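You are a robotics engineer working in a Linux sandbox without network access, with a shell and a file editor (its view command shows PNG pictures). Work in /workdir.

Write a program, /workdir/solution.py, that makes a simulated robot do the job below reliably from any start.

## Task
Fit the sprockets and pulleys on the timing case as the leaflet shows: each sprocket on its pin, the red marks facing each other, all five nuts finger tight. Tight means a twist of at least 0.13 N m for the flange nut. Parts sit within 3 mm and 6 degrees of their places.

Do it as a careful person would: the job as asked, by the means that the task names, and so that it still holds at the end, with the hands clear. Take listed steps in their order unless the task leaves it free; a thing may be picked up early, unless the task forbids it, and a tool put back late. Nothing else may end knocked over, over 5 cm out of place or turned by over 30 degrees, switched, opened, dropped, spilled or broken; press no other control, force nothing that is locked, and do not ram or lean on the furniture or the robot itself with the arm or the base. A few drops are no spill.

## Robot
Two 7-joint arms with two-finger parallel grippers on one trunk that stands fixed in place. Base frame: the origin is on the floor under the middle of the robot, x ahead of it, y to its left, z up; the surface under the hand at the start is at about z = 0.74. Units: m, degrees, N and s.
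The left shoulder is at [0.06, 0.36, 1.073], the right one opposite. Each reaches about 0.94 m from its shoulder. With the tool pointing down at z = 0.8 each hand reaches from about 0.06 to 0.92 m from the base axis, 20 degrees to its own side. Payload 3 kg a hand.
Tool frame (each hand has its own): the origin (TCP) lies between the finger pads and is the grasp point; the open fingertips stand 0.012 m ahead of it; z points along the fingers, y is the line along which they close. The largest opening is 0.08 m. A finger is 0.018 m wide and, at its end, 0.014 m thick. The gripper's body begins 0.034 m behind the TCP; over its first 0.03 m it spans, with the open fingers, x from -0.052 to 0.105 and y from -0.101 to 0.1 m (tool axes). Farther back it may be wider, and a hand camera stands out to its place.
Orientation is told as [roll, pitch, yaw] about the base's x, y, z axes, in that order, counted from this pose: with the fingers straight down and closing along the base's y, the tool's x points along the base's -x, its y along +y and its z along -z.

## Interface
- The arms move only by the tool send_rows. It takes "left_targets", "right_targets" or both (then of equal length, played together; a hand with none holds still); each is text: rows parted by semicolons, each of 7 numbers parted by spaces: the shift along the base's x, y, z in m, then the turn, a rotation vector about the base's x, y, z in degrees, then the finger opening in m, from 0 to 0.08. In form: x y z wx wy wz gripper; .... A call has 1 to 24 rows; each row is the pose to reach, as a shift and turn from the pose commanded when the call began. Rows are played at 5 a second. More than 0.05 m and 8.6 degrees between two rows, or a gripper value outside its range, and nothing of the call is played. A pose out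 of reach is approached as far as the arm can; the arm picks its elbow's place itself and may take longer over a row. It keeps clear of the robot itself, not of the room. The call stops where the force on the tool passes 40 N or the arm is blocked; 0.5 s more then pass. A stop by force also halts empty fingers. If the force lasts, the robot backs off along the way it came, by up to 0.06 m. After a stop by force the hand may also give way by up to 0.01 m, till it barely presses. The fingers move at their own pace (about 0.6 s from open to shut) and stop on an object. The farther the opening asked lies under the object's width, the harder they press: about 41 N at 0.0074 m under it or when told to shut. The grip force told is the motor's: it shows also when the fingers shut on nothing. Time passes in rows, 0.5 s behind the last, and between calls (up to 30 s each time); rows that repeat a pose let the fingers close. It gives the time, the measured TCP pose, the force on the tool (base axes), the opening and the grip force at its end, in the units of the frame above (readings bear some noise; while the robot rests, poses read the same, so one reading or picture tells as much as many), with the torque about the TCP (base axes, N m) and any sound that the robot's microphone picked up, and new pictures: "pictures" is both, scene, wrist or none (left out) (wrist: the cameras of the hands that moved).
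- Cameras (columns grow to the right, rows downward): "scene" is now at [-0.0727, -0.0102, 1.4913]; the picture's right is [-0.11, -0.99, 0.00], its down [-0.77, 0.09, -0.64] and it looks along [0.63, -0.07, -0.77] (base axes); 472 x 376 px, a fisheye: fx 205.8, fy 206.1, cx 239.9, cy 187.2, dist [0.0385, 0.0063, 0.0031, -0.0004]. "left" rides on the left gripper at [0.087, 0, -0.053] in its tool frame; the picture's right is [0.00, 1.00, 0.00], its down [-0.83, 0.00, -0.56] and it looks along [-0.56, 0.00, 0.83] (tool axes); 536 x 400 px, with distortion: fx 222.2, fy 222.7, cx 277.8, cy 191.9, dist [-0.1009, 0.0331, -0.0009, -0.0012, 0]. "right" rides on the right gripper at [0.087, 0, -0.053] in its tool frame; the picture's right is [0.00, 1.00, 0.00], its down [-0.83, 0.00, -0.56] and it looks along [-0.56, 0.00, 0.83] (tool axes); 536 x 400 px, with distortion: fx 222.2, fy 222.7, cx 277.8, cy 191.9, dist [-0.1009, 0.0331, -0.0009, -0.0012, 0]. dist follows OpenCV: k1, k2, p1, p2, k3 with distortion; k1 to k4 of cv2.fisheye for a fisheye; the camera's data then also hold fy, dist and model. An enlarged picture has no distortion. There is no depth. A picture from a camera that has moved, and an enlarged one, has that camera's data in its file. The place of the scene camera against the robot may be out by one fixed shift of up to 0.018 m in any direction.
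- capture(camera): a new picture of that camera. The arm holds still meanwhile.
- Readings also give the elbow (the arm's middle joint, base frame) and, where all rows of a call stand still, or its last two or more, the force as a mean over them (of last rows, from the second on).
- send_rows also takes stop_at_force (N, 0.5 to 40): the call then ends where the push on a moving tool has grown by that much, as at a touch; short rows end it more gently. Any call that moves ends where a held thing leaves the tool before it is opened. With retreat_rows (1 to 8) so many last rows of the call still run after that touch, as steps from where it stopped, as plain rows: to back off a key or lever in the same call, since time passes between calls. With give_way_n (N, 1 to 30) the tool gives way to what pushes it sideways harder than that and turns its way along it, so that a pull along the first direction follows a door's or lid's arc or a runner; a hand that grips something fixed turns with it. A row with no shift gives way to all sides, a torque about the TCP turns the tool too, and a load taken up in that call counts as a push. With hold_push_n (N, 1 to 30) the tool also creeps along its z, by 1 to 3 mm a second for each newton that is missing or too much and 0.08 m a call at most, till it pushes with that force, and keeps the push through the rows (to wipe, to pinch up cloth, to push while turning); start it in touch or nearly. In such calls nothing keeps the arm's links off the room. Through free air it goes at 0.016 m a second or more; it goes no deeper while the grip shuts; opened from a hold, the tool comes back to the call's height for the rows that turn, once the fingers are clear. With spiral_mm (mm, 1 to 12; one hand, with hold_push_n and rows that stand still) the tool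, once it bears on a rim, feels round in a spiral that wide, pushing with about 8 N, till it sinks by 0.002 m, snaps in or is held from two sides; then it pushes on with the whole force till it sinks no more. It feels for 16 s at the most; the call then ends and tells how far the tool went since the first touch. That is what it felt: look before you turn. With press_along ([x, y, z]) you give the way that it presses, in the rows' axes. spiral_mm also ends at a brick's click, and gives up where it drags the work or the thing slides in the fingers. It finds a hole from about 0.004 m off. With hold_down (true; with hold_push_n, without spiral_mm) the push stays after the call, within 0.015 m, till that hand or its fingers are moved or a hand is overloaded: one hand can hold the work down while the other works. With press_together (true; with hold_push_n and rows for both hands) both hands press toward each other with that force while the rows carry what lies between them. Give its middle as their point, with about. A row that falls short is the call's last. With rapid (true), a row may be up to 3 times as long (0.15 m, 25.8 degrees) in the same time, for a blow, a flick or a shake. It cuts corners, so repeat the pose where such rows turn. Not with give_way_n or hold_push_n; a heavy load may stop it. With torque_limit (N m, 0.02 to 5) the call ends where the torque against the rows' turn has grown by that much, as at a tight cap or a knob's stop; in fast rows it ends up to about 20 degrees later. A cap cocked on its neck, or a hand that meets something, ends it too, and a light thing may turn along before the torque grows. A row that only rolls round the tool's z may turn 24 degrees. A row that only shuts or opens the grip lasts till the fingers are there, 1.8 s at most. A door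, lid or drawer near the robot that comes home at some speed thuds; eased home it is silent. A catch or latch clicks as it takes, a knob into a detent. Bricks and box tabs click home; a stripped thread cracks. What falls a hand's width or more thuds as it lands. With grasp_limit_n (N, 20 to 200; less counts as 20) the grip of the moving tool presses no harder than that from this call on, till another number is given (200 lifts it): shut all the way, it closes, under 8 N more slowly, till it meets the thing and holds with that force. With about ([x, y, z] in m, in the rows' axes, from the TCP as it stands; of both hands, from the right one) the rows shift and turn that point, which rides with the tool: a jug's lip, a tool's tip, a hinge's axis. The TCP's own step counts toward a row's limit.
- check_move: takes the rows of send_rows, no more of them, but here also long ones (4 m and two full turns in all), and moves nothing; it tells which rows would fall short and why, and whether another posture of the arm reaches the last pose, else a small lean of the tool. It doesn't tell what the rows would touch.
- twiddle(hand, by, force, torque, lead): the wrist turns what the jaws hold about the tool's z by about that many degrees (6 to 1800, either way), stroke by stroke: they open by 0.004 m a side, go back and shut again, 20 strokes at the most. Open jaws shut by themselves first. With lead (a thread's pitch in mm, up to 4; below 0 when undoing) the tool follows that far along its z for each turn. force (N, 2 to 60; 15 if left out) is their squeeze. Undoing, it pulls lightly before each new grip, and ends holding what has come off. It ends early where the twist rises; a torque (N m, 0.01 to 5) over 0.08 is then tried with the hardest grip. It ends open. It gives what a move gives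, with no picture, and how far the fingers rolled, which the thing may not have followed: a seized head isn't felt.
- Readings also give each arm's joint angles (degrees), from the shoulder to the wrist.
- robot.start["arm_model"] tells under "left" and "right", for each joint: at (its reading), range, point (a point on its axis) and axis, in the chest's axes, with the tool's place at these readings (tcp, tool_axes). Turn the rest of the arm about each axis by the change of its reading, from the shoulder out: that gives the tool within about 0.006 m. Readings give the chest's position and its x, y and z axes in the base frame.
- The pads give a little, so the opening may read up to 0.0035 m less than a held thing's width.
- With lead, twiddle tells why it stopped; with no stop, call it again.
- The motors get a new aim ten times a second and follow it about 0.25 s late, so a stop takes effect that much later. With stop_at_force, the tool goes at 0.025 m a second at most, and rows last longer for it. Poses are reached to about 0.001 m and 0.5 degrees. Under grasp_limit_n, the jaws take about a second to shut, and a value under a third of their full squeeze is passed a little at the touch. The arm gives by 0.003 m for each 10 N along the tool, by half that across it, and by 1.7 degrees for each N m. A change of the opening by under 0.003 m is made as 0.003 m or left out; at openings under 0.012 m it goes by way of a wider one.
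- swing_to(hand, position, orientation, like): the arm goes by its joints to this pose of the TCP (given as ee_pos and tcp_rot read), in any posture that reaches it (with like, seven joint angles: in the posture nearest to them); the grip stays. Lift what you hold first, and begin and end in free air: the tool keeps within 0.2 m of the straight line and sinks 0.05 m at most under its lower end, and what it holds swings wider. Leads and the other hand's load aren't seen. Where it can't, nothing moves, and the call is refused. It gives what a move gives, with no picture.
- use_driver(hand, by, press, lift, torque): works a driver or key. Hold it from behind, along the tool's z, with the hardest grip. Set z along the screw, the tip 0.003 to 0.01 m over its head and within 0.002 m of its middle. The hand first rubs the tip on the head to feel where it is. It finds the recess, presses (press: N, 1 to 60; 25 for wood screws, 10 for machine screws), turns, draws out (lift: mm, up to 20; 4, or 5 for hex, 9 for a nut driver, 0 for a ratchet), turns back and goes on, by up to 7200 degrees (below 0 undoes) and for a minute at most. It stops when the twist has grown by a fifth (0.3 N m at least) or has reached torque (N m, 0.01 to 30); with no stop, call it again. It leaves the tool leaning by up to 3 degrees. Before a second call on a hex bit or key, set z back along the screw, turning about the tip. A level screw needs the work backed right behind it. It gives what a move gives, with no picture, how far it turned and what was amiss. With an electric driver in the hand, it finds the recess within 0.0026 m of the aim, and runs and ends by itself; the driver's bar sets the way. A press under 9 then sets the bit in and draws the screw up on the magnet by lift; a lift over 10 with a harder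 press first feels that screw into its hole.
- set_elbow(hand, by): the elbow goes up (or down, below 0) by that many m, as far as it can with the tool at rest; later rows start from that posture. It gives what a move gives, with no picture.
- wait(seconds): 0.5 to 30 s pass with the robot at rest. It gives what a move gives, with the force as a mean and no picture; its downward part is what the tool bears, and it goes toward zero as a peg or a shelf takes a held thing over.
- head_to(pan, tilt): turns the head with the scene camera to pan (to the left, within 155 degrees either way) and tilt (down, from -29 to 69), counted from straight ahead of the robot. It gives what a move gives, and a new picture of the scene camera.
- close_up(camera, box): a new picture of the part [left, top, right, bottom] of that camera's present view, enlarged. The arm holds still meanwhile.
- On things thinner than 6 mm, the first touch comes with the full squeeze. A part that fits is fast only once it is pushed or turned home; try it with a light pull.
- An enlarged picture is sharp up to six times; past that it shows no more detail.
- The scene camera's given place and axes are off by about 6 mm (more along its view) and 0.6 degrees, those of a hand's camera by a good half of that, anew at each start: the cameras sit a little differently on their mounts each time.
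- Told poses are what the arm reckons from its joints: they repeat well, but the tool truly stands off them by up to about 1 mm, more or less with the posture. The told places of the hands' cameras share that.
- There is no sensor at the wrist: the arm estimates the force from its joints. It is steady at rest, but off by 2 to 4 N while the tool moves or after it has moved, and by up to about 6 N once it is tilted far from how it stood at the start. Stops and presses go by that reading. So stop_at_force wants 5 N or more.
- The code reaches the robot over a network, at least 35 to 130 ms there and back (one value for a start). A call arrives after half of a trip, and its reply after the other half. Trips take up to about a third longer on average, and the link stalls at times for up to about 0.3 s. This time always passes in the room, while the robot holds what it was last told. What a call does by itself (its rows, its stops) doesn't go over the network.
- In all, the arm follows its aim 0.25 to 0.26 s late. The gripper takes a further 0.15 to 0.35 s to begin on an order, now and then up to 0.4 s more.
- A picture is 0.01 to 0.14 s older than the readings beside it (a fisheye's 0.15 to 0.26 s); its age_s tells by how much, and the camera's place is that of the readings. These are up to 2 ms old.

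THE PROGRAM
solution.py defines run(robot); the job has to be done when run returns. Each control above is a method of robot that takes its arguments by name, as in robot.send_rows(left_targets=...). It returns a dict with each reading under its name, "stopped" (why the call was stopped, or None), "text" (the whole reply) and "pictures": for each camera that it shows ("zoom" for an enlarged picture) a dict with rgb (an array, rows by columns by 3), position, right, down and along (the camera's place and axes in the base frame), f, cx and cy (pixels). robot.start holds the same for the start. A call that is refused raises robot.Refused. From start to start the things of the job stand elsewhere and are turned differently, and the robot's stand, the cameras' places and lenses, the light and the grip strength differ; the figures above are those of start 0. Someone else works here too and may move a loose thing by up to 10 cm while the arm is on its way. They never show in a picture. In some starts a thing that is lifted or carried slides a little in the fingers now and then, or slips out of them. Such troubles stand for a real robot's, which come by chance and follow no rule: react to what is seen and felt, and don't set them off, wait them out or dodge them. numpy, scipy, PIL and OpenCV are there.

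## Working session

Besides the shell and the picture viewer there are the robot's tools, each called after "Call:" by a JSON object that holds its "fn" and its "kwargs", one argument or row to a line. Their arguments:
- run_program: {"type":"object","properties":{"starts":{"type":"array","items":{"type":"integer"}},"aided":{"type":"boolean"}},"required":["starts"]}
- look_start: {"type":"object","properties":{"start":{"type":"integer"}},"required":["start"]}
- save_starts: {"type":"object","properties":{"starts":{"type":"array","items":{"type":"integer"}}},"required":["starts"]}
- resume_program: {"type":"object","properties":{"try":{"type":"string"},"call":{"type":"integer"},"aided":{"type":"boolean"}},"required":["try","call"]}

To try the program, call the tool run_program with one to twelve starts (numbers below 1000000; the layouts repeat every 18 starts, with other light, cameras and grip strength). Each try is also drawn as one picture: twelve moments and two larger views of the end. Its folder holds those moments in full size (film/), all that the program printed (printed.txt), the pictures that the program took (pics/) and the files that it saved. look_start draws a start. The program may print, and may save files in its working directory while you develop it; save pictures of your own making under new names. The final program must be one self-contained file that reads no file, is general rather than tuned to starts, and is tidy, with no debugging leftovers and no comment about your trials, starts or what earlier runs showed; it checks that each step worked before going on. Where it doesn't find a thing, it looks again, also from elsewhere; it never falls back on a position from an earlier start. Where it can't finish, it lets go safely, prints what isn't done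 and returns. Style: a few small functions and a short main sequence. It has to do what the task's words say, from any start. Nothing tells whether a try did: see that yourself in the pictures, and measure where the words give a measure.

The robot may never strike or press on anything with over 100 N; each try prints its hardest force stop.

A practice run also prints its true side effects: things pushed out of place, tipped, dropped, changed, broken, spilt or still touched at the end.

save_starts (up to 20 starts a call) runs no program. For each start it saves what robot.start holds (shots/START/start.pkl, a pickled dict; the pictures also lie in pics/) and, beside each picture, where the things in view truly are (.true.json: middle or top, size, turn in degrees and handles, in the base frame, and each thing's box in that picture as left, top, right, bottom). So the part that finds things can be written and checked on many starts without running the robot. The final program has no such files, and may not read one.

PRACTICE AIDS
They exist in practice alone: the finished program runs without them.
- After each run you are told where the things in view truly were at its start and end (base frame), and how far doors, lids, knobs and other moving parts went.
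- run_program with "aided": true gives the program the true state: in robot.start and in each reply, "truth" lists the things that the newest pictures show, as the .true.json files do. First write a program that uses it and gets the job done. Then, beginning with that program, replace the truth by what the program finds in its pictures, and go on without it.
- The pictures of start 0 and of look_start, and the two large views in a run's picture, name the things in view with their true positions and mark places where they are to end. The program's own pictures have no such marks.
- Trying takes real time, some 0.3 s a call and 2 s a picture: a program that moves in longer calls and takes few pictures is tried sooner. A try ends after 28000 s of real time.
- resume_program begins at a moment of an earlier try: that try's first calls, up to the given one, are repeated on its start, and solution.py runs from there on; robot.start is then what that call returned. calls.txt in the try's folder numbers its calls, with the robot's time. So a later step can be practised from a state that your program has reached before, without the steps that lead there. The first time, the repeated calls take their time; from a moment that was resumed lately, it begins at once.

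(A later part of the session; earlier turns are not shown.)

View /workdir/pics/t2.png

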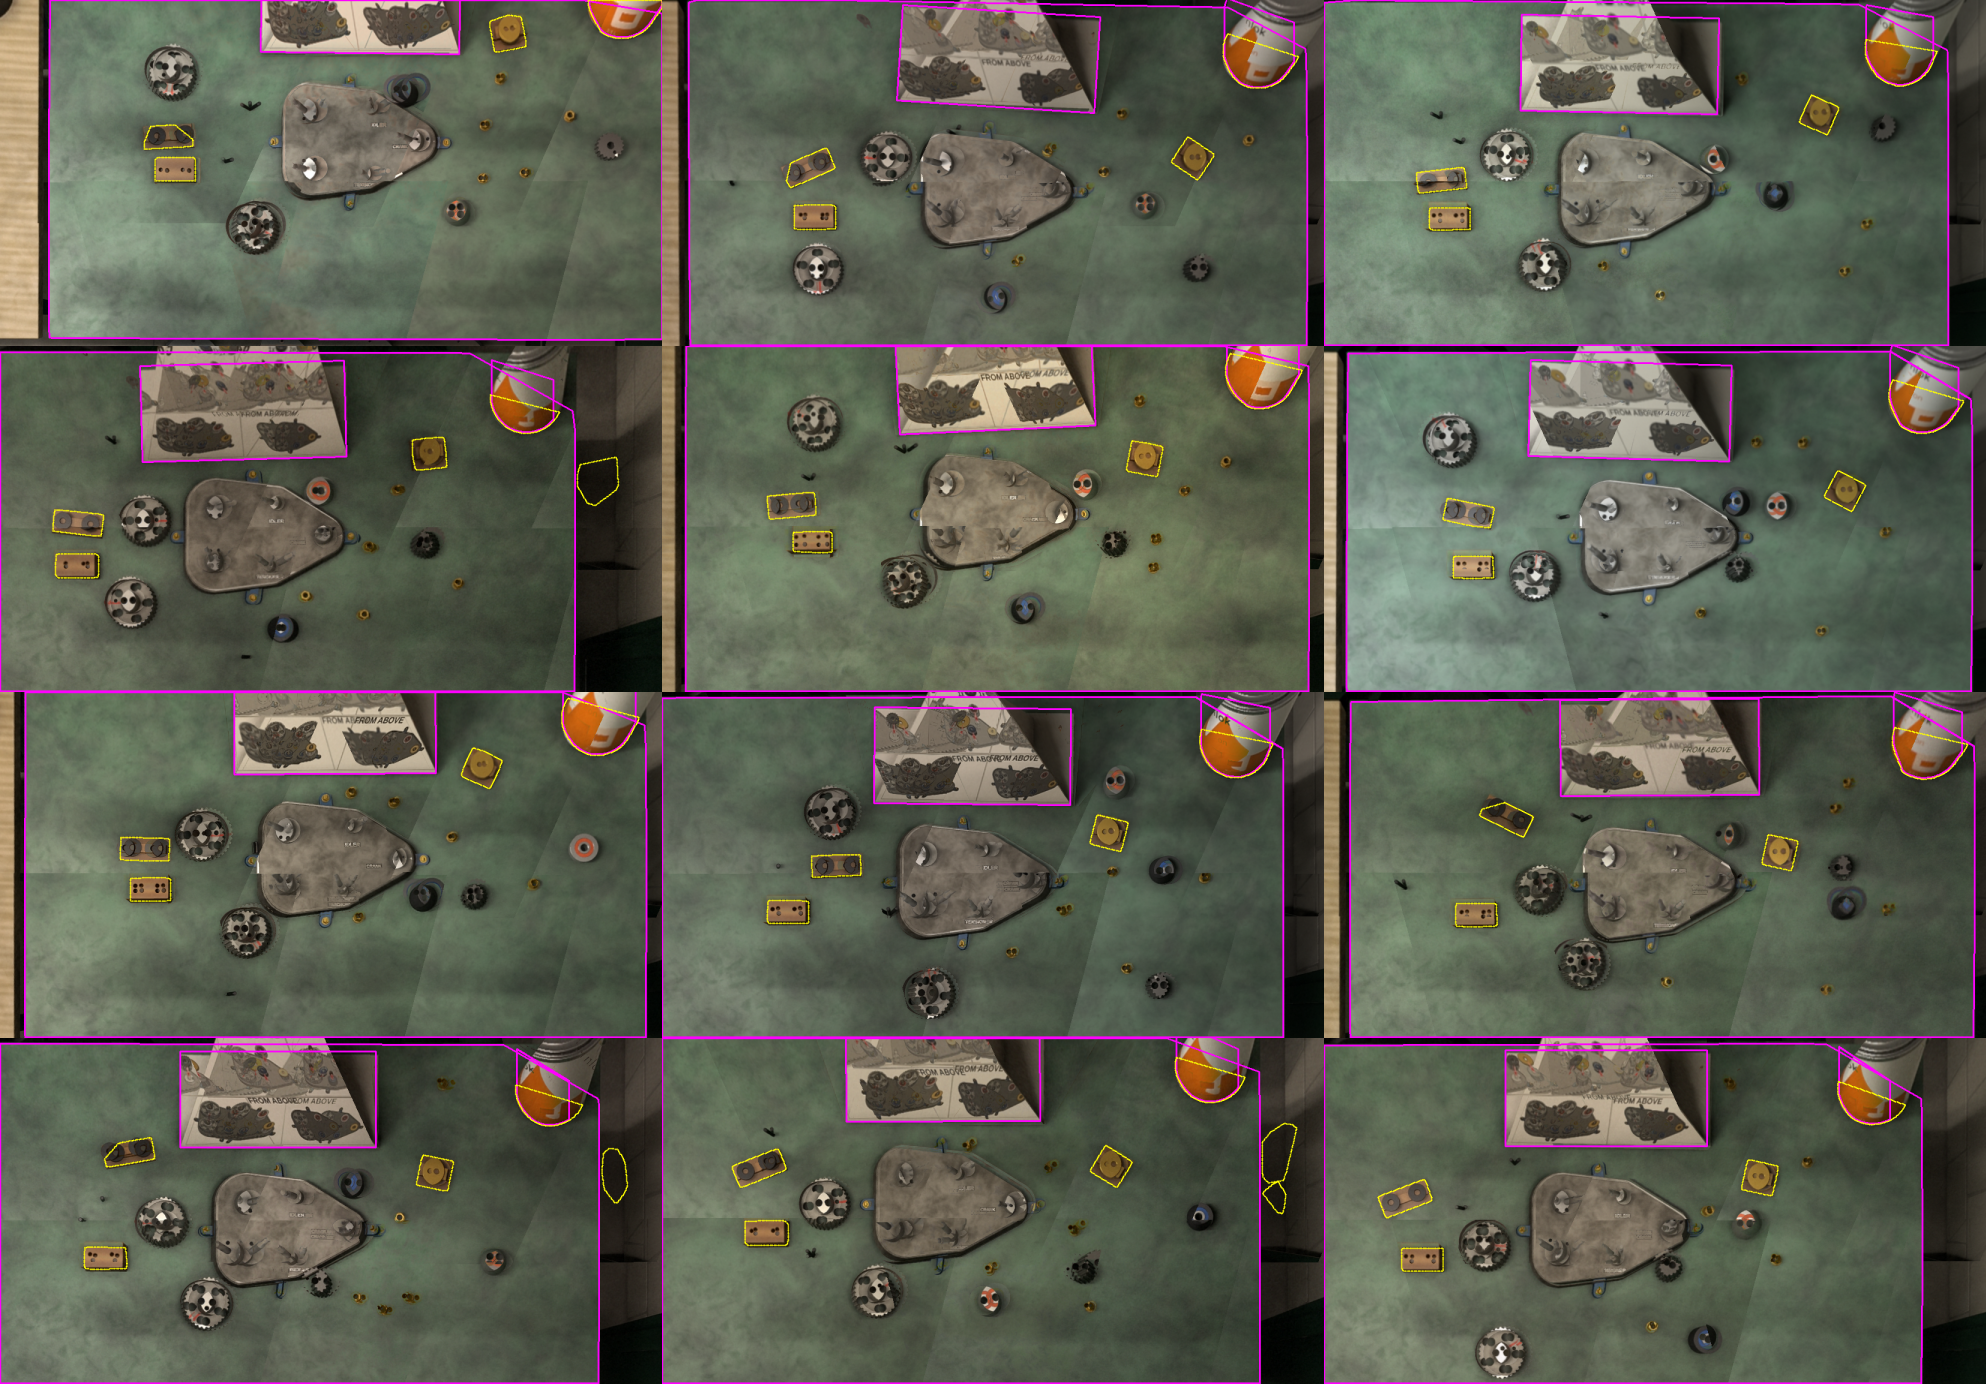

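```bash
cd /workdir; ls; ls dev; wc -l dev/main.py; cat dev/build.sh; cat dev/hooks.py
```

```text
dev
pics
runs
shots
solution.py
start0
base0.py
base1.py
build.sh
col.py
det.py
det2.py
det3.py
hooks.py
leaf.py
m1.py
m2.py
m3.py
m4.py
m5.py
main.py
metro.py
mont.py
mos.py
off1.py
off2.py
truth.py
vis.py
974 dev/main.py
#!/bin/bash
cd /workdir/dev; cat main.py hooks.py "$@" > ../solution.py; python3 -m pyflakes main.py 2>/dev/null; python3 -m py_compile ../solution.py


# ================= development hooks
import pickle as _pk, time as _tm, traceback as _tb
np.set_printoptions(precision=2, suppress=True, linewidth=220)
_LOG = open('log.txt', 'w'); _S = dict(n=0, clock=0, calls=0, t0=_tm.time())
def log(*a): print('%7.1f %5.0f c%-4d' % (_S['clock'], _tm.time() - _S['t0'], _S['calls']), *a, file=_LOG, flush=True)
class _Proxy:
    def __init__(s, r): s.__dict__['_r'] = r
    def __getattr__(s, k):
        v = getattr(s._r, k)
        if k in ('start', 'Refused'): return v
        def f(**kw):
            r = v(**kw); _S['calls'] += 1; _S['clock'] = r.get('clock', _S['clock'])
            side = kw.get('hand') or kw.get('camera') or ('left' if 'left_targets' in kw else 'right')
            if k != 'close_up' and side + '_ee_pos' in r:
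                o = {a: b for a, b in kw.items() if 'targets' not in a}
                extra = [l for l in r['text'].split('\n') if l.strip() and not l.startswith(('clock', 'left_', 'right_', 'chest', 'head pan'))]
                log('    ', k[:4], side[0], len(kw.get(side + '_targets', '').split(';')), np.array(r[side + '_ee_pos']) * 1e3, r[side + '_tcp_rot'], 'F', r[side + '_force'], 'g%.1f' % (r[side + '_opening'] * 1e3), o or '', ('STOP ' + r['stopped']) if r['stopped'] else '', extra if (k != 'send_rows' or o or len(extra) > 1) else '')
            return r
        return f
_vi = View.__init__
def _view_init(s, hand, picture):
    _vi(s, hand, picture); s.n = _S['n']; _S['n'] += 1
    _pk.dump(dict(picture=picture, side=hand.side, pose=hand.pose, told=hand.told_mount, mount=hand.mount, case=hand.case, opening=hand.opening), open('v%03d.pkl' % s.n, 'wb'))
View.__init__ = _view_init
_al = align
def align(views, solids, place, guess, doubt, search=0):
    v, share = _al(views, solids, place, guess, doubt, search)
    log('  align v%03d' % views[0].n, place.__name__, len(solids), v, 'd', (v - np.array(guess, float))[:5], 'share %.2f' % share)
    if len(views) == 1:
        w = views[0]; im = cv2.resize(w.image.astype('u1'), None, fx=2, fy=2, interpolation=cv2.INTER_CUBIC)
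        for u in w.trace(solids, place(v, w))[1]: cv2.circle(im, (int(u[0] * 2 + 1), int(u[1] * 2 + 1)), 1, (255, 0, 255), -1)
        cv2.imwrite('o%03d.jpg' % w.n, im[::-1, ::-1, ::-1])
    return v, share
def _wrap(cls, name, show):
    f = getattr(cls, name)
    def g(s, *a, **k):
        try: r = f(s, *a, **k)
        except Trouble as t: log('TROUBLE in', name, t); raise
        log(name.upper(), show(s, a, r)); return r
    setattr(cls, name, g)
_wrap(Bench, 'find_parts', lambda s, a, r: ' '.join('%s(%.0f,%.0f)' % (p.kind.name[:5], *p.pose[:2]) for p in s.loose) + ' tall ' + str([(p.min(0).round(), p.max(0).round()) for p in s.tall]))
_wrap(Fitter, 'choose', lambda s, a, r: '%s->%s %s %s grasp %s open %s put %s direct %s' % (a[0].kind.name, a[0].where, r[0].pose, r[1].hand.side, r[1].grasp, r[1].opening, r[1].put, r[1].seat is not None))
_wrap(Fitter, 'carry', lambda s, a, r: '%s->%s %s' % (a[0].kind.name, a[0].where, r))
_run = run
def run(robot):
    try: (globals().get('experiment') or _run)(_Proxy(robot))
    except Exception: log(_tb.format_exc()); print(_tb.format_exc()[-600:])
    log('END')
```

```bash
cd /workdir; sed -n 1,420p dev/main.py
```

```text
"""Fit the pins, sprockets, washers, guide, pulleys and nuts on the timing case.

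Lengths are in mm and angles in degrees. A pose is [x, y, z, yaw, tilt]: a part's pose is that of
the middle of its underside, a hand's that of its TCP (tilt 0: fingers straight down).
"""
from collections import namedtuple
from functools import cached_property
from itertools import product

import cv2
import numpy as np
from scipy.optimize import least_squares
from scipy.spatial.transform import Rotation

# ------------------------------------------------------------------ the parts and their places

# A turned body: profile is [(radius, height), ...]; a hollow one is cut out of those before it.
Solid = namedtuple('Solid', 'profile x y hollow hexagon drawn', defaults=(0, 0, False, False, True))
# grip: width between the pads. tips: heights of the fingertips over the underside, the usual one first.
# key: the solid that shows how the part is turned. look: its rings seen from above, at the height level.
Kind = namedtuple('Kind', 'name radius height grip tips solids key level look')
Seat = namedtuple('Seat', 'kind where pose entry')
Part = namedtuple('Part', 'kind pose')


def bore(radius, height, chamfer, x=0):
    wide = radius + chamfer
    return Solid([(radius, 0), (radius, height - chamfer), (wide, height)], x, hollow=True)


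def disc(radius, bottom, top, chamfer):
    return Solid([(radius, bottom), (radius, top - chamfer), (radius - chamfer, top)])


def pulley(name, colour):
    solids = [disc(28, 1.5, 24.5, 0.6), Solid([(19, 23.3), (19, 24.5)], hollow=True), disc(12, 0, 26, 0.5),
              bore(7.2, 26, 1)]
    look = [(colour, 13, 18, .6), ('round', 11.4, 12.6, .2), ('round', 18.4, 19.6, .2), (colour, 22, 27, -.6)]
    return Kind(name, 28, 26, 56, (12,), solids, None, 24, look)


PIN = Kind('drive pin', 4, 24, 8, (15.5, 9), [Solid([(4, 1.5), (4, 22.5), (3, 24)])], None, 9,
           [('speck', 0, 5, 1.3), ('wood', 5, 12, -1.5)])
CAM = Kind('cam sprocket', 52, 30, 46, (15.5,),
           [Solid([(50, 0), (50, 21.5)], drawn=False), Solid([(45.3, 13), (45.3, 21.5)], hollow=True),
            disc(23, 13, 30, 0.6), bore(7.2, 30, 0.5), bore(4.35, 30, 0, x=16)], -1, 21.5,
           [('round', 44.7, 45.9, .5), ('edge', 48, 52, .35), ('grey', 0, 45, .2), ('edge', 56, 60, -.3)])
WASHER = Kind('sprocket washer', 18, 5, 36, (-1,), [disc(18, 0.5, 5, 0.6), bore(5.4, 5, 0.8)], None, 19,
              [('round', 17, 18.5, .6), ('round', 5, 6.5, .25), ('grey', 8, 16, .2), ('edge', 9, 15, -.4),
               ('light', 8, 16, -.2)])
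CRANK = Kind('crank sprocket', 26, 26, 52, (12,),
             [Solid([(24.5, 0), (24.5, 26)], drawn=False), bore(7.2, 26, 0.5), bore(3.3, 26, 0, x=15.5)], -1, 26,
             [('round', 6.6, 7.8, .3), ('edge', 23, 26, .45), ('grey', 9, 22, .2), ('edge', 10, 20, -.3),
              ('light', 0, 6, -.15), ('light', 10, 20, .15)])
GUIDE = Kind('belt guide', 28, 4, 56, (-1,), [disc(28, 0.5, 4, 0.6), bore(5.4, 4, 0.9)], None, 18,
             [('gold', 8, 26, .6), ('round', 27, 28.5, .4)])
TENSIONER = pulley('tensioner pulley', 'blue')
IDLER = pulley('idler pulley', 'orange')
NUT = Kind('flange nut', 11, 13, 17, (3.4,),
           [Solid([(11, 0), (11, 2.4)]), Solid([(8, 2.4), (8, 12.6)], hexagon=True), bore(5.2, 12.6, 0.6)], 1, 9,
           [('gold', 6, 10, 1), ('gold', 15, 19, -1)])
KINDS = (CAM, IDLER, TENSIONER, GUIDE, WASHER, CRANK, NUT, PIN)

# The case's frame: on the table between the two cam studs, with y pointing away from the crank.
PLATE, RIM, HUB, REST = 16, 20, 28, 14
Stud = namedtuple('Stud', 'name x y hub shank tip rim')
FAR, NEAR, CRANK_STUD, TENSIONER_STUD, IDLER_STUD = STUDS = (
    Stud('far cam', 57, 0, 24, 55, 73, 60), Stud('near cam', -57, 0, 24, 55, 73, 60),
    Stud('crank', 0, -225, 22, 51, 68, 42), Stud('tensioner', -66, -117, 14, 51, 64, 38),
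    Stud('idler', 66, -130, 14, 51, 64, 38))
BOLTS = ((0, 74), (0, -282), (126, -81), (-128, -81))
CASE = [solid._replace(x=s.x, y=s.y) for s in STUDS for solid in (
    disc(s.hub, PLATE, HUB, 0.6),
    Solid([(7, HUB), (7, s.shank), (4.9, s.shank + 3), (4.9, s.tip - 1.8), (4, s.tip)]))]
CASE += [Solid([(4.15, PLATE), (4.15, HUB - 0.6), (4.75, HUB)], x, hollow=True) for x in (41, -41)]


def on_stud(kind, stud, height, yaw=0):
    return Seat(kind, stud.name, (stud.x, stud.y, height, yaw, 0), stud.tip)


SEATS = (Seat(PIN, FAR.name, (41, 0, PLATE, 0, 0), HUB), Seat(PIN, NEAR.name, (-41, 0, PLATE, 180, 0), HUB),
         on_stud(CAM, FAR, HUB, 180), on_stud(CAM, NEAR, HUB, 0),
         on_stud(WASHER, FAR, 58), on_stud(WASHER, NEAR, 58),
         on_stud(CRANK, CRANK_STUD, HUB, -90), on_stud(GUIDE, CRANK_STUD, 54),
         on_stud(TENSIONER, TENSIONER_STUD, HUB), on_stud(IDLER, IDLER_STUD, HUB),
         on_stud(NUT, FAR, 63), on_stud(NUT, NEAR, 63), on_stud(NUT, CRANK_STUD, 58),
         on_stud(NUT, TENSIONER_STUD, 54), on_stud(NUT, IDLER_STUD, 54))

TABLE = 740                  # rough height of the table; the cameras measure it
TRAVEL, OVERVIEW = 872, 1090  # heights of the TCP that clear the studs, and everything
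TALL, LEAFLET_LEAN = 275, 0.26
PITCH, TWIST = 1.5, 0.3      # the nuts' thread, and the torque in N m that they get


class Trouble(Exception):
    """A step did not go as planned."""


# ------------------------------------------------------------------ geometry

FINGERS_DOWN, NOTHING = np.diag([-1., 1, -1, 1]), np.zeros((0, 3))


def rigid(rotation, position):
    matrix = np.eye(4)
    matrix[:3, :3], matrix[:3, 3] = rotation, position
    return matrix


def frame(pose):
    return rigid(Rotation.from_euler('ZY', pose[3:5], degrees=True).as_matrix(), pose[:3])


def tool_frame(pose):
    return frame(pose) @ FINGERS_DOWN


def apply(matrix, points):
    return np.asarray(points, float) @ matrix[:3, :3].T + matrix[:3, 3]


def chain(pose, local):
    """The pose that is given as local in the level frame of pose."""
    return np.r_[apply(frame([*pose[:4], 0]), local[:3]), pose[3] + local[3], local[4]]


def at_height(pose, z):
    return np.r_[pose[:2], z, pose[3:]]


def wrap(angle):
    return (angle + 180) % 360 - 180


def circle(x, y, radius, z, spacing=3):
    a = np.linspace(0, 2 * np.pi, max(8, int(6.3 * radius / spacing)), endpoint=False)
    return np.c_[x + radius * np.cos(a), y + radius * np.sin(a), np.full(len(a), z)]


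def border(corners, spacing):
    """Points along a closed polygon."""
    return np.vstack([np.linspace(a, b, int(np.linalg.norm(b - a) / spacing) + 1, endpoint=False)
                      for a, b in zip(corners, np.roll(corners, -1, 0))])


def level(points, z):
    return np.c_[points, np.full(len(points), z)]


def hull(points):
    return cv2.convexHull(np.float32(points[:, :2]))[:, 0]


def depth_in(polygon, point):
    return cv2.pointPolygonTest(polygon, (float(point[0]), float(point[1])), True)


def swell(solid, angle):
    """How much farther than its profile a solid reaches in that direction."""
    return 1 / np.cos((angle + np.pi / 6) % (np.pi / 3) - np.pi / 6) if solid.hexagon else np.ones_like(angle)


def inside(solids, points):
    within = np.zeros(points.shape[:-1], bool)
    for s in solids:
        radii, heights = np.transpose(s.profile)
        x, y, z, skin = points[..., 0] - s.x, points[..., 1] - s.y, points[..., 2], -0.1 if s.hollow else 0.1
        here = np.hypot(x, y) < np.interp(z, heights, radii) * swell(s, np.arctan2(y, x)) - 2 * skin
        here &= (z > heights[0] + skin) & (z < heights[-1] - skin)
        within = within & ~here if s.hollow else within | here
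    return within


def outline(solids, eye):
    """Points and tangents along those edges of the solids that can be seen from eye."""
    lines = []
    for s in (s for s in solids if s.drawn):
        for radius, z in s.profile:
            a = np.linspace(0, 2 * np.pi, 6 * max(4, int(radius / 2)) + 1)
            r = radius * swell(s, a)
            lines.append(np.c_[s.x + r * np.cos(a), s.y + r * np.sin(a), np.full(len(a), z)])
        for (r0, z0), (r1, z1) in zip(s.profile, s.profile[1:]):
            if r0 == r1 and not s.hollow and not s.hexagon:
                bearing, away = np.arctan2(eye[1] - s.y, eye[0] - s.x), np.hypot(eye[1] - s.y, eye[0] - s.x)
                for a in bearing + np.arccos(min(1, r0 / away)) * np.array([-1, 1]):
                    x, y = s.x + r0 * np.cos(a), s.y + r0 * np.sin(a)
                    lines.append(np.linspace((x, y, z0), (x, y, z1), int(z1 - z0) + 1))
    points = np.vstack([(line[1:] + line[:-1]) / 2 for line in lines])
    tangents = np.vstack([np.diff(line, axis=0) for line in lines])
    rays = (eye - points) / np.linalg.norm(eye - points, axis=1, keepdims=True)
    seen = ~inside(solids, points[:, None] + rays[:, None] * np.geomspace(0.3, 60, 30)[:, None]).any(1)
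    return points[seen], tangents[seen]


# ------------------------------------------------------------------ pictures

CELL = 1.25                  # side of a pixel in the maps of the table
MAP_X, MAP_Y = np.arange(290, 1010, CELL), np.arange(-720, 660, CELL)


def ramp(value, zero, one):
    return np.clip((value - zero) / (one - zero), 0, 1).astype(np.float32)


def gradient(image, blur):
    image = cv2.GaussianBlur(16 * np.sqrt(image + 4), (0, 0), blur)
    return (cv2.Sobel(image, -1, 1, 0) + 1j * cv2.Sobel(image, -1, 0, 1)) / 8


def edge_field(slope):
    """Complex: the size (0 to 1) tells how clear an edge is, the angle is twice that of its normal."""
    energy = (slope * slope).mean(2)
    return (energy / (np.abs(energy) + 6)).astype(np.complex64)


def tint(image):
    """Redness, blueness and brightness, as logarithms."""
    red, green, blue = cv2.split(np.log(cv2.GaussianBlur(image, (0, 0), 0.8) + 6))
    return np.dstack([red - green, blue - green, green])


def ring_mean(layer, inner, outer):
    """The mean over a ring about each cell of a map; of an edge field, how well it runs along the ring."""
    n = int(outer / CELL) + 1
    y, x = np.mgrid[-n:n + 1, -n:n + 1] * CELL
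    ring = ramp(np.hypot(x, y) - inner, -.6, .6) * ramp(outer - np.hypot(x, y), -.6, .6)
    ring, twice = ring / ring.sum(), 2 * np.arctan2(y, x)
    if np.iscomplexobj(layer):
        return cv2.filter2D(layer.real, -1, ring * np.cos(twice)) + cv2.filter2D(layer.imag, -1, ring * np.sin(twice))
    return cv2.filter2D(layer, -1, ring)


def specks(light):
    """How much darker each cell is than the darkest 40 mm line through it."""
    lines = []
    for angle in np.radians(range(0, 180, 12)):
        x, y = np.round(16 * np.array([np.cos(angle), np.sin(angle)])).astype(int).tolist()
        stroke = cv2.line(np.zeros((33, 33), np.uint8), (16 - x, 16 - y), (16 + x, 16 + y), 1)
        lines.append(cv2.morphologyEx(light, cv2.MORPH_CLOSE, stroke))
    return np.min(lines, 0) - light


def map_points(cells):
    """Base x and y of map cells that are given as (column, row)."""
    return np.reshape(cells, (-1, 2))[:, ::-1] * CELL + (MAP_X[0], MAP_Y[0])


def map_cells(points):
    return np.int32(np.round((points[..., :2] - (MAP_X[0], MAP_Y[0])) / CELL))[..., ::-1]


def peaks(score, floor):
    rows, columns = np.nonzero((score >= cv2.dilate(score, np.ones((15, 15), np.uint8))) & (score > floor))
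    return sorted(zip(score[rows, columns], map(tuple, map_points(np.c_[columns, rows]))), reverse=True)


def camera_axes(picture):
    return np.transpose([picture[axis] for axis in ('right', 'down', 'along')])


class View:
    """An enlarged picture from a hand's camera, with the tool's place when it was taken."""

    def __init__(self, hand, picture):
        self.hand = hand
        self.image = np.asarray(picture['rgb'], np.float32)
        self.lens = np.array([[picture['f'], 0, picture['cx']], [0, picture['f'], picture['cy']], [0, 0, 1]])
        self.tool = rigid(camera_axes(picture) @ hand.told_mount[:3, :3].T, hand.pose[:3])

    @property
    def camera(self):
        return self.tool @ self.hand.mount

    @cached_property
    def slope(self):
        return gradient(self.image, 1)

    @cached_property
    def edges(self):
        field = edge_field(self.slope)
        return cv2.GaussianBlur(field.real, (0, 0), 1.2) + 1j * cv2.GaussianBlur(field.imag, (0, 0), 1.2)

    def pixels(self, model, points):
        """Where points show, for a model whose frame is given in the camera's."""
        rays = apply(model, points) @ self.lens.T
        return rays[:, :2] / np.maximum(rays[:, 2:], 1)

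    def trace(self, solids, model):
        """A model's edge points within the picture, their pixels and their normals there."""
        points, tangents = outline(solids, np.linalg.inv(model)[:3, 3])
        at = self.pixels(model, points)
        along = self.pixels(model, points + 0.01 * tangents) - at
        normals = along[:, ::-1] * (-1, 1) / (np.linalg.norm(along, axis=1, keepdims=True) + 1e-12)
        shown = np.all((at > 3) & (at < np.subtract(self.image.shape[1::-1], 4)), axis=1)
        return points[shown], at[shown], normals[shown]

    def agreement(self, at, normals):
        """How well edges at these pixels (the last axis but one) match the picture's."""
        at = np.clip(np.round(at).astype(int), 0, np.subtract(self.image.shape[1::-1], 1))
        return (self.edges[at[..., 1], at[..., 0]] * (normals[:, 0] - 1j * normals[:, 1]) ** 2).real.sum(-1)

    def match(self, solids, model, window, search):
        """Pair a model's edge points with the picture's edges, shifting it by up to search mm first."""
        points, at, normals = self.trace(solids, model)
        if len(points) < 10:
            return points, at, normals, np.zeros(len(points))
        if search:
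            span = int(search * self.lens[0, 0] / np.linalg.norm(apply(model, points.mean(0))))
            shifts = np.array(list(product(range(-span, span + 1, 2), repeat=2)))
            at = at + shifts[self.agreement(at + shifts[:, None], normals).argmax()]
        steps = np.arange(-window, window + 0.01, 0.25)
        across = np.float32(at[:, None] + normals[:, None] * steps[:, None])
        x, y = (cv2.remap(part.astype(np.float32), across[..., 0], across[..., 1], cv2.INTER_CUBIC)
                for part in (self.slope.real, self.slope.imag))
        nx, ny = normals.T[..., None, None]
        step = np.linalg.norm(x * nx + y * ny, axis=2) - np.linalg.norm(x * ny - y * nx, axis=2)
        crest = np.zeros_like(step)
        crest[:, 1:-1] = np.maximum(step[:, 1:-1], 0) * (step[:, 1:-1] >= np.maximum(step[:, 2:], step[:, :-2]))
        best = (np.sqrt(crest) * np.exp(-(steps / window) ** 2)).argmax(1)
        strength = crest[np.arange(len(best)), best]
        return points, at + normals * steps[best, None], normals, (strength > 2.5) * np.sqrt(strength / (strength + 8))

    def from_above(self, z=TABLE):
        """The picture as a map of the plane at height z, and which cells of it are seen."""
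        model = np.linalg.inv(self.camera) @ np.c_[[0, CELL, 0, 0], [CELL, 0, 0, 0], [MAP_X[0], MAP_Y[0], z, 1]]
        image, seen = (cv2.warpPerspective(layer, self.lens @ model[:3], (len(MAP_Y), len(MAP_X)),
                                           flags=cv2.INTER_LINEAR | cv2.WARP_INVERSE_MAP, borderMode=edge)
                       for layer, edge in ((self.image, cv2.BORDER_REPLICATE),
                                           (np.ones_like(self.image[..., 0]), cv2.BORDER_CONSTANT)))
        return image, seen > 0.99


class Chart:
    """A view laid flat on the table, as maps of edges and of colours; these are counted from the table's."""

    def __init__(self, view):
        image, self.seen = view.from_above()
        self.eye = view.camera[:3, 3]
        red, blue, light = cv2.split(tint(image) - view.hand.table_tint)
        field = edge_field(gradient(image, 0.7))
        layers = dict(
            seen=np.float32(1), round=field, edge=np.abs(field), light=light, pale=light + 3 * red, speck=specks(light),
            gold=ramp(blue, -.3, -.5) * ramp(red, .6, .5), blue=ramp(blue, .18, .35), orange=ramp(red, .38, .55),
            wood=ramp(red, .18, .25), table=ramp(red, .14, .08) * ramp(abs(blue), .16, .1) * ramp(light, -1.1, -.8),
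            grey=ramp(red, .02, .08) * ramp(red, .3, .22) * ramp(blue, -.03, .02) * ramp(blue, .25, .18))
        self.layers = {name: layer * self.seen for name, layer in layers.items()}

    def scale(self, z):
        """How much a plane at height z is enlarged about the spot under the camera."""
        return (self.eye[2] - TABLE) / (self.eye[2] - z)

    def ring(self, name, inner, outer, z):
        return ring_mean(self.layers[name], inner * self.scale(z), outer * self.scale(z))

    def lifted(self, xy, z):
        """The point at height z that shows at xy."""
        return self.eye + (np.r_[xy, TABLE] - self.eye) / self.scale(z)


def align(views, solids, place, guess, doubt, search=0):
    """Adjust guess until the solids' edges lie on those in the views.

    place(values, view) gives the model's frame in the camera's; doubt tells how far off each value
    may be (0: not at all). Returns the values and the share of the edges that were found.
    """
    guess, doubt = np.array(guess, float), np.array(doubt, float)
    values, free = guess.copy(), doubt > 0

    def misfit(trial):
        values[free] = trial
        gaps = [((view.pixels(place(values, view), points) - found) * normals).sum(1) * weight
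                for view, (points, found, normals, weight) in zip(views, pairs)]
        return np.concatenate(gaps + [0.5 * (values - guess)[free] / doubt[free]])

    for window, shift in ((6, search), (5, search / 3), (3, 0), (2, 0), (1.5, 0)):
        pairs = [view.match(solids, place(values, view), window, shift) for view in views]
        result = least_squares(misfit, values[free], loss='cauchy', f_scale=window / 4, max_nfev=15)
        values[free] = result.x
    found = np.concatenate([weight for *_, weight in pairs]) > 0
    return values, found.sum() / max(len(found), 20)


def recognise(view, kind, place, guess, doubt, search):
    """Align a part whose fourth value, its turn about its own axis, is not known yet."""
    if kind.key is None:
        return align([view], kind.solids, place, guess, doubt, search)
    plain = [s for s in kind.solids if s is not kind.solids[kind.key]]
    values, _ = align([view], plain, place, guess, np.multiply(doubt, (1, 1, 1, 0, 1)), search)
    trials = [values + (0, 0, 0, turn, 0) for turn in range(-180, 180, 3)]
    best = max(trials, key=lambda v: view.agreement(*view.trace([kind.solids[kind.key]], place(v, view))[1:]))
    return align([view], kind.solids, place, best, doubt)


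def standing(pose, view):
    return np.linalg.inv(view.camera) @ frame(pose)


def in_hand(grasp, view):
    return np.linalg.inv(grasp_frame(grasp) @ view.hand.mount)


# A grasp is the hand's pose against a part: [ahead, aside, up] in the hand's heading, then its turn and tilt.

def holding(pose, grasp):
    """The pose of a hand that has this grasp of a part at pose."""
    return chain(pose + np.array([0, 0, 0, grasp[3], 0]), np.r_[grasp[:3], 0, grasp[4]])


def grasp_frame(grasp):
    return tool_frame(holding(np.zeros(5), grasp))


def finger_grasp(tips, tilt, offset):
    """The grasp with the lowest corner of the fingers tips over the underside, and well on the part's axis."""
    sin, cos = np.sin(np.radians(tilt)), np.cos(np.radians(tilt))
    inset = min(9, 1 + 2 * cos / (abs(sin) + 1e-9))
    return np.array([12 * sin - np.sign(tilt) * (9 * cos - inset) + offset, 0, tips + 12 * cos + 9 * abs(sin), 0, tilt])
```

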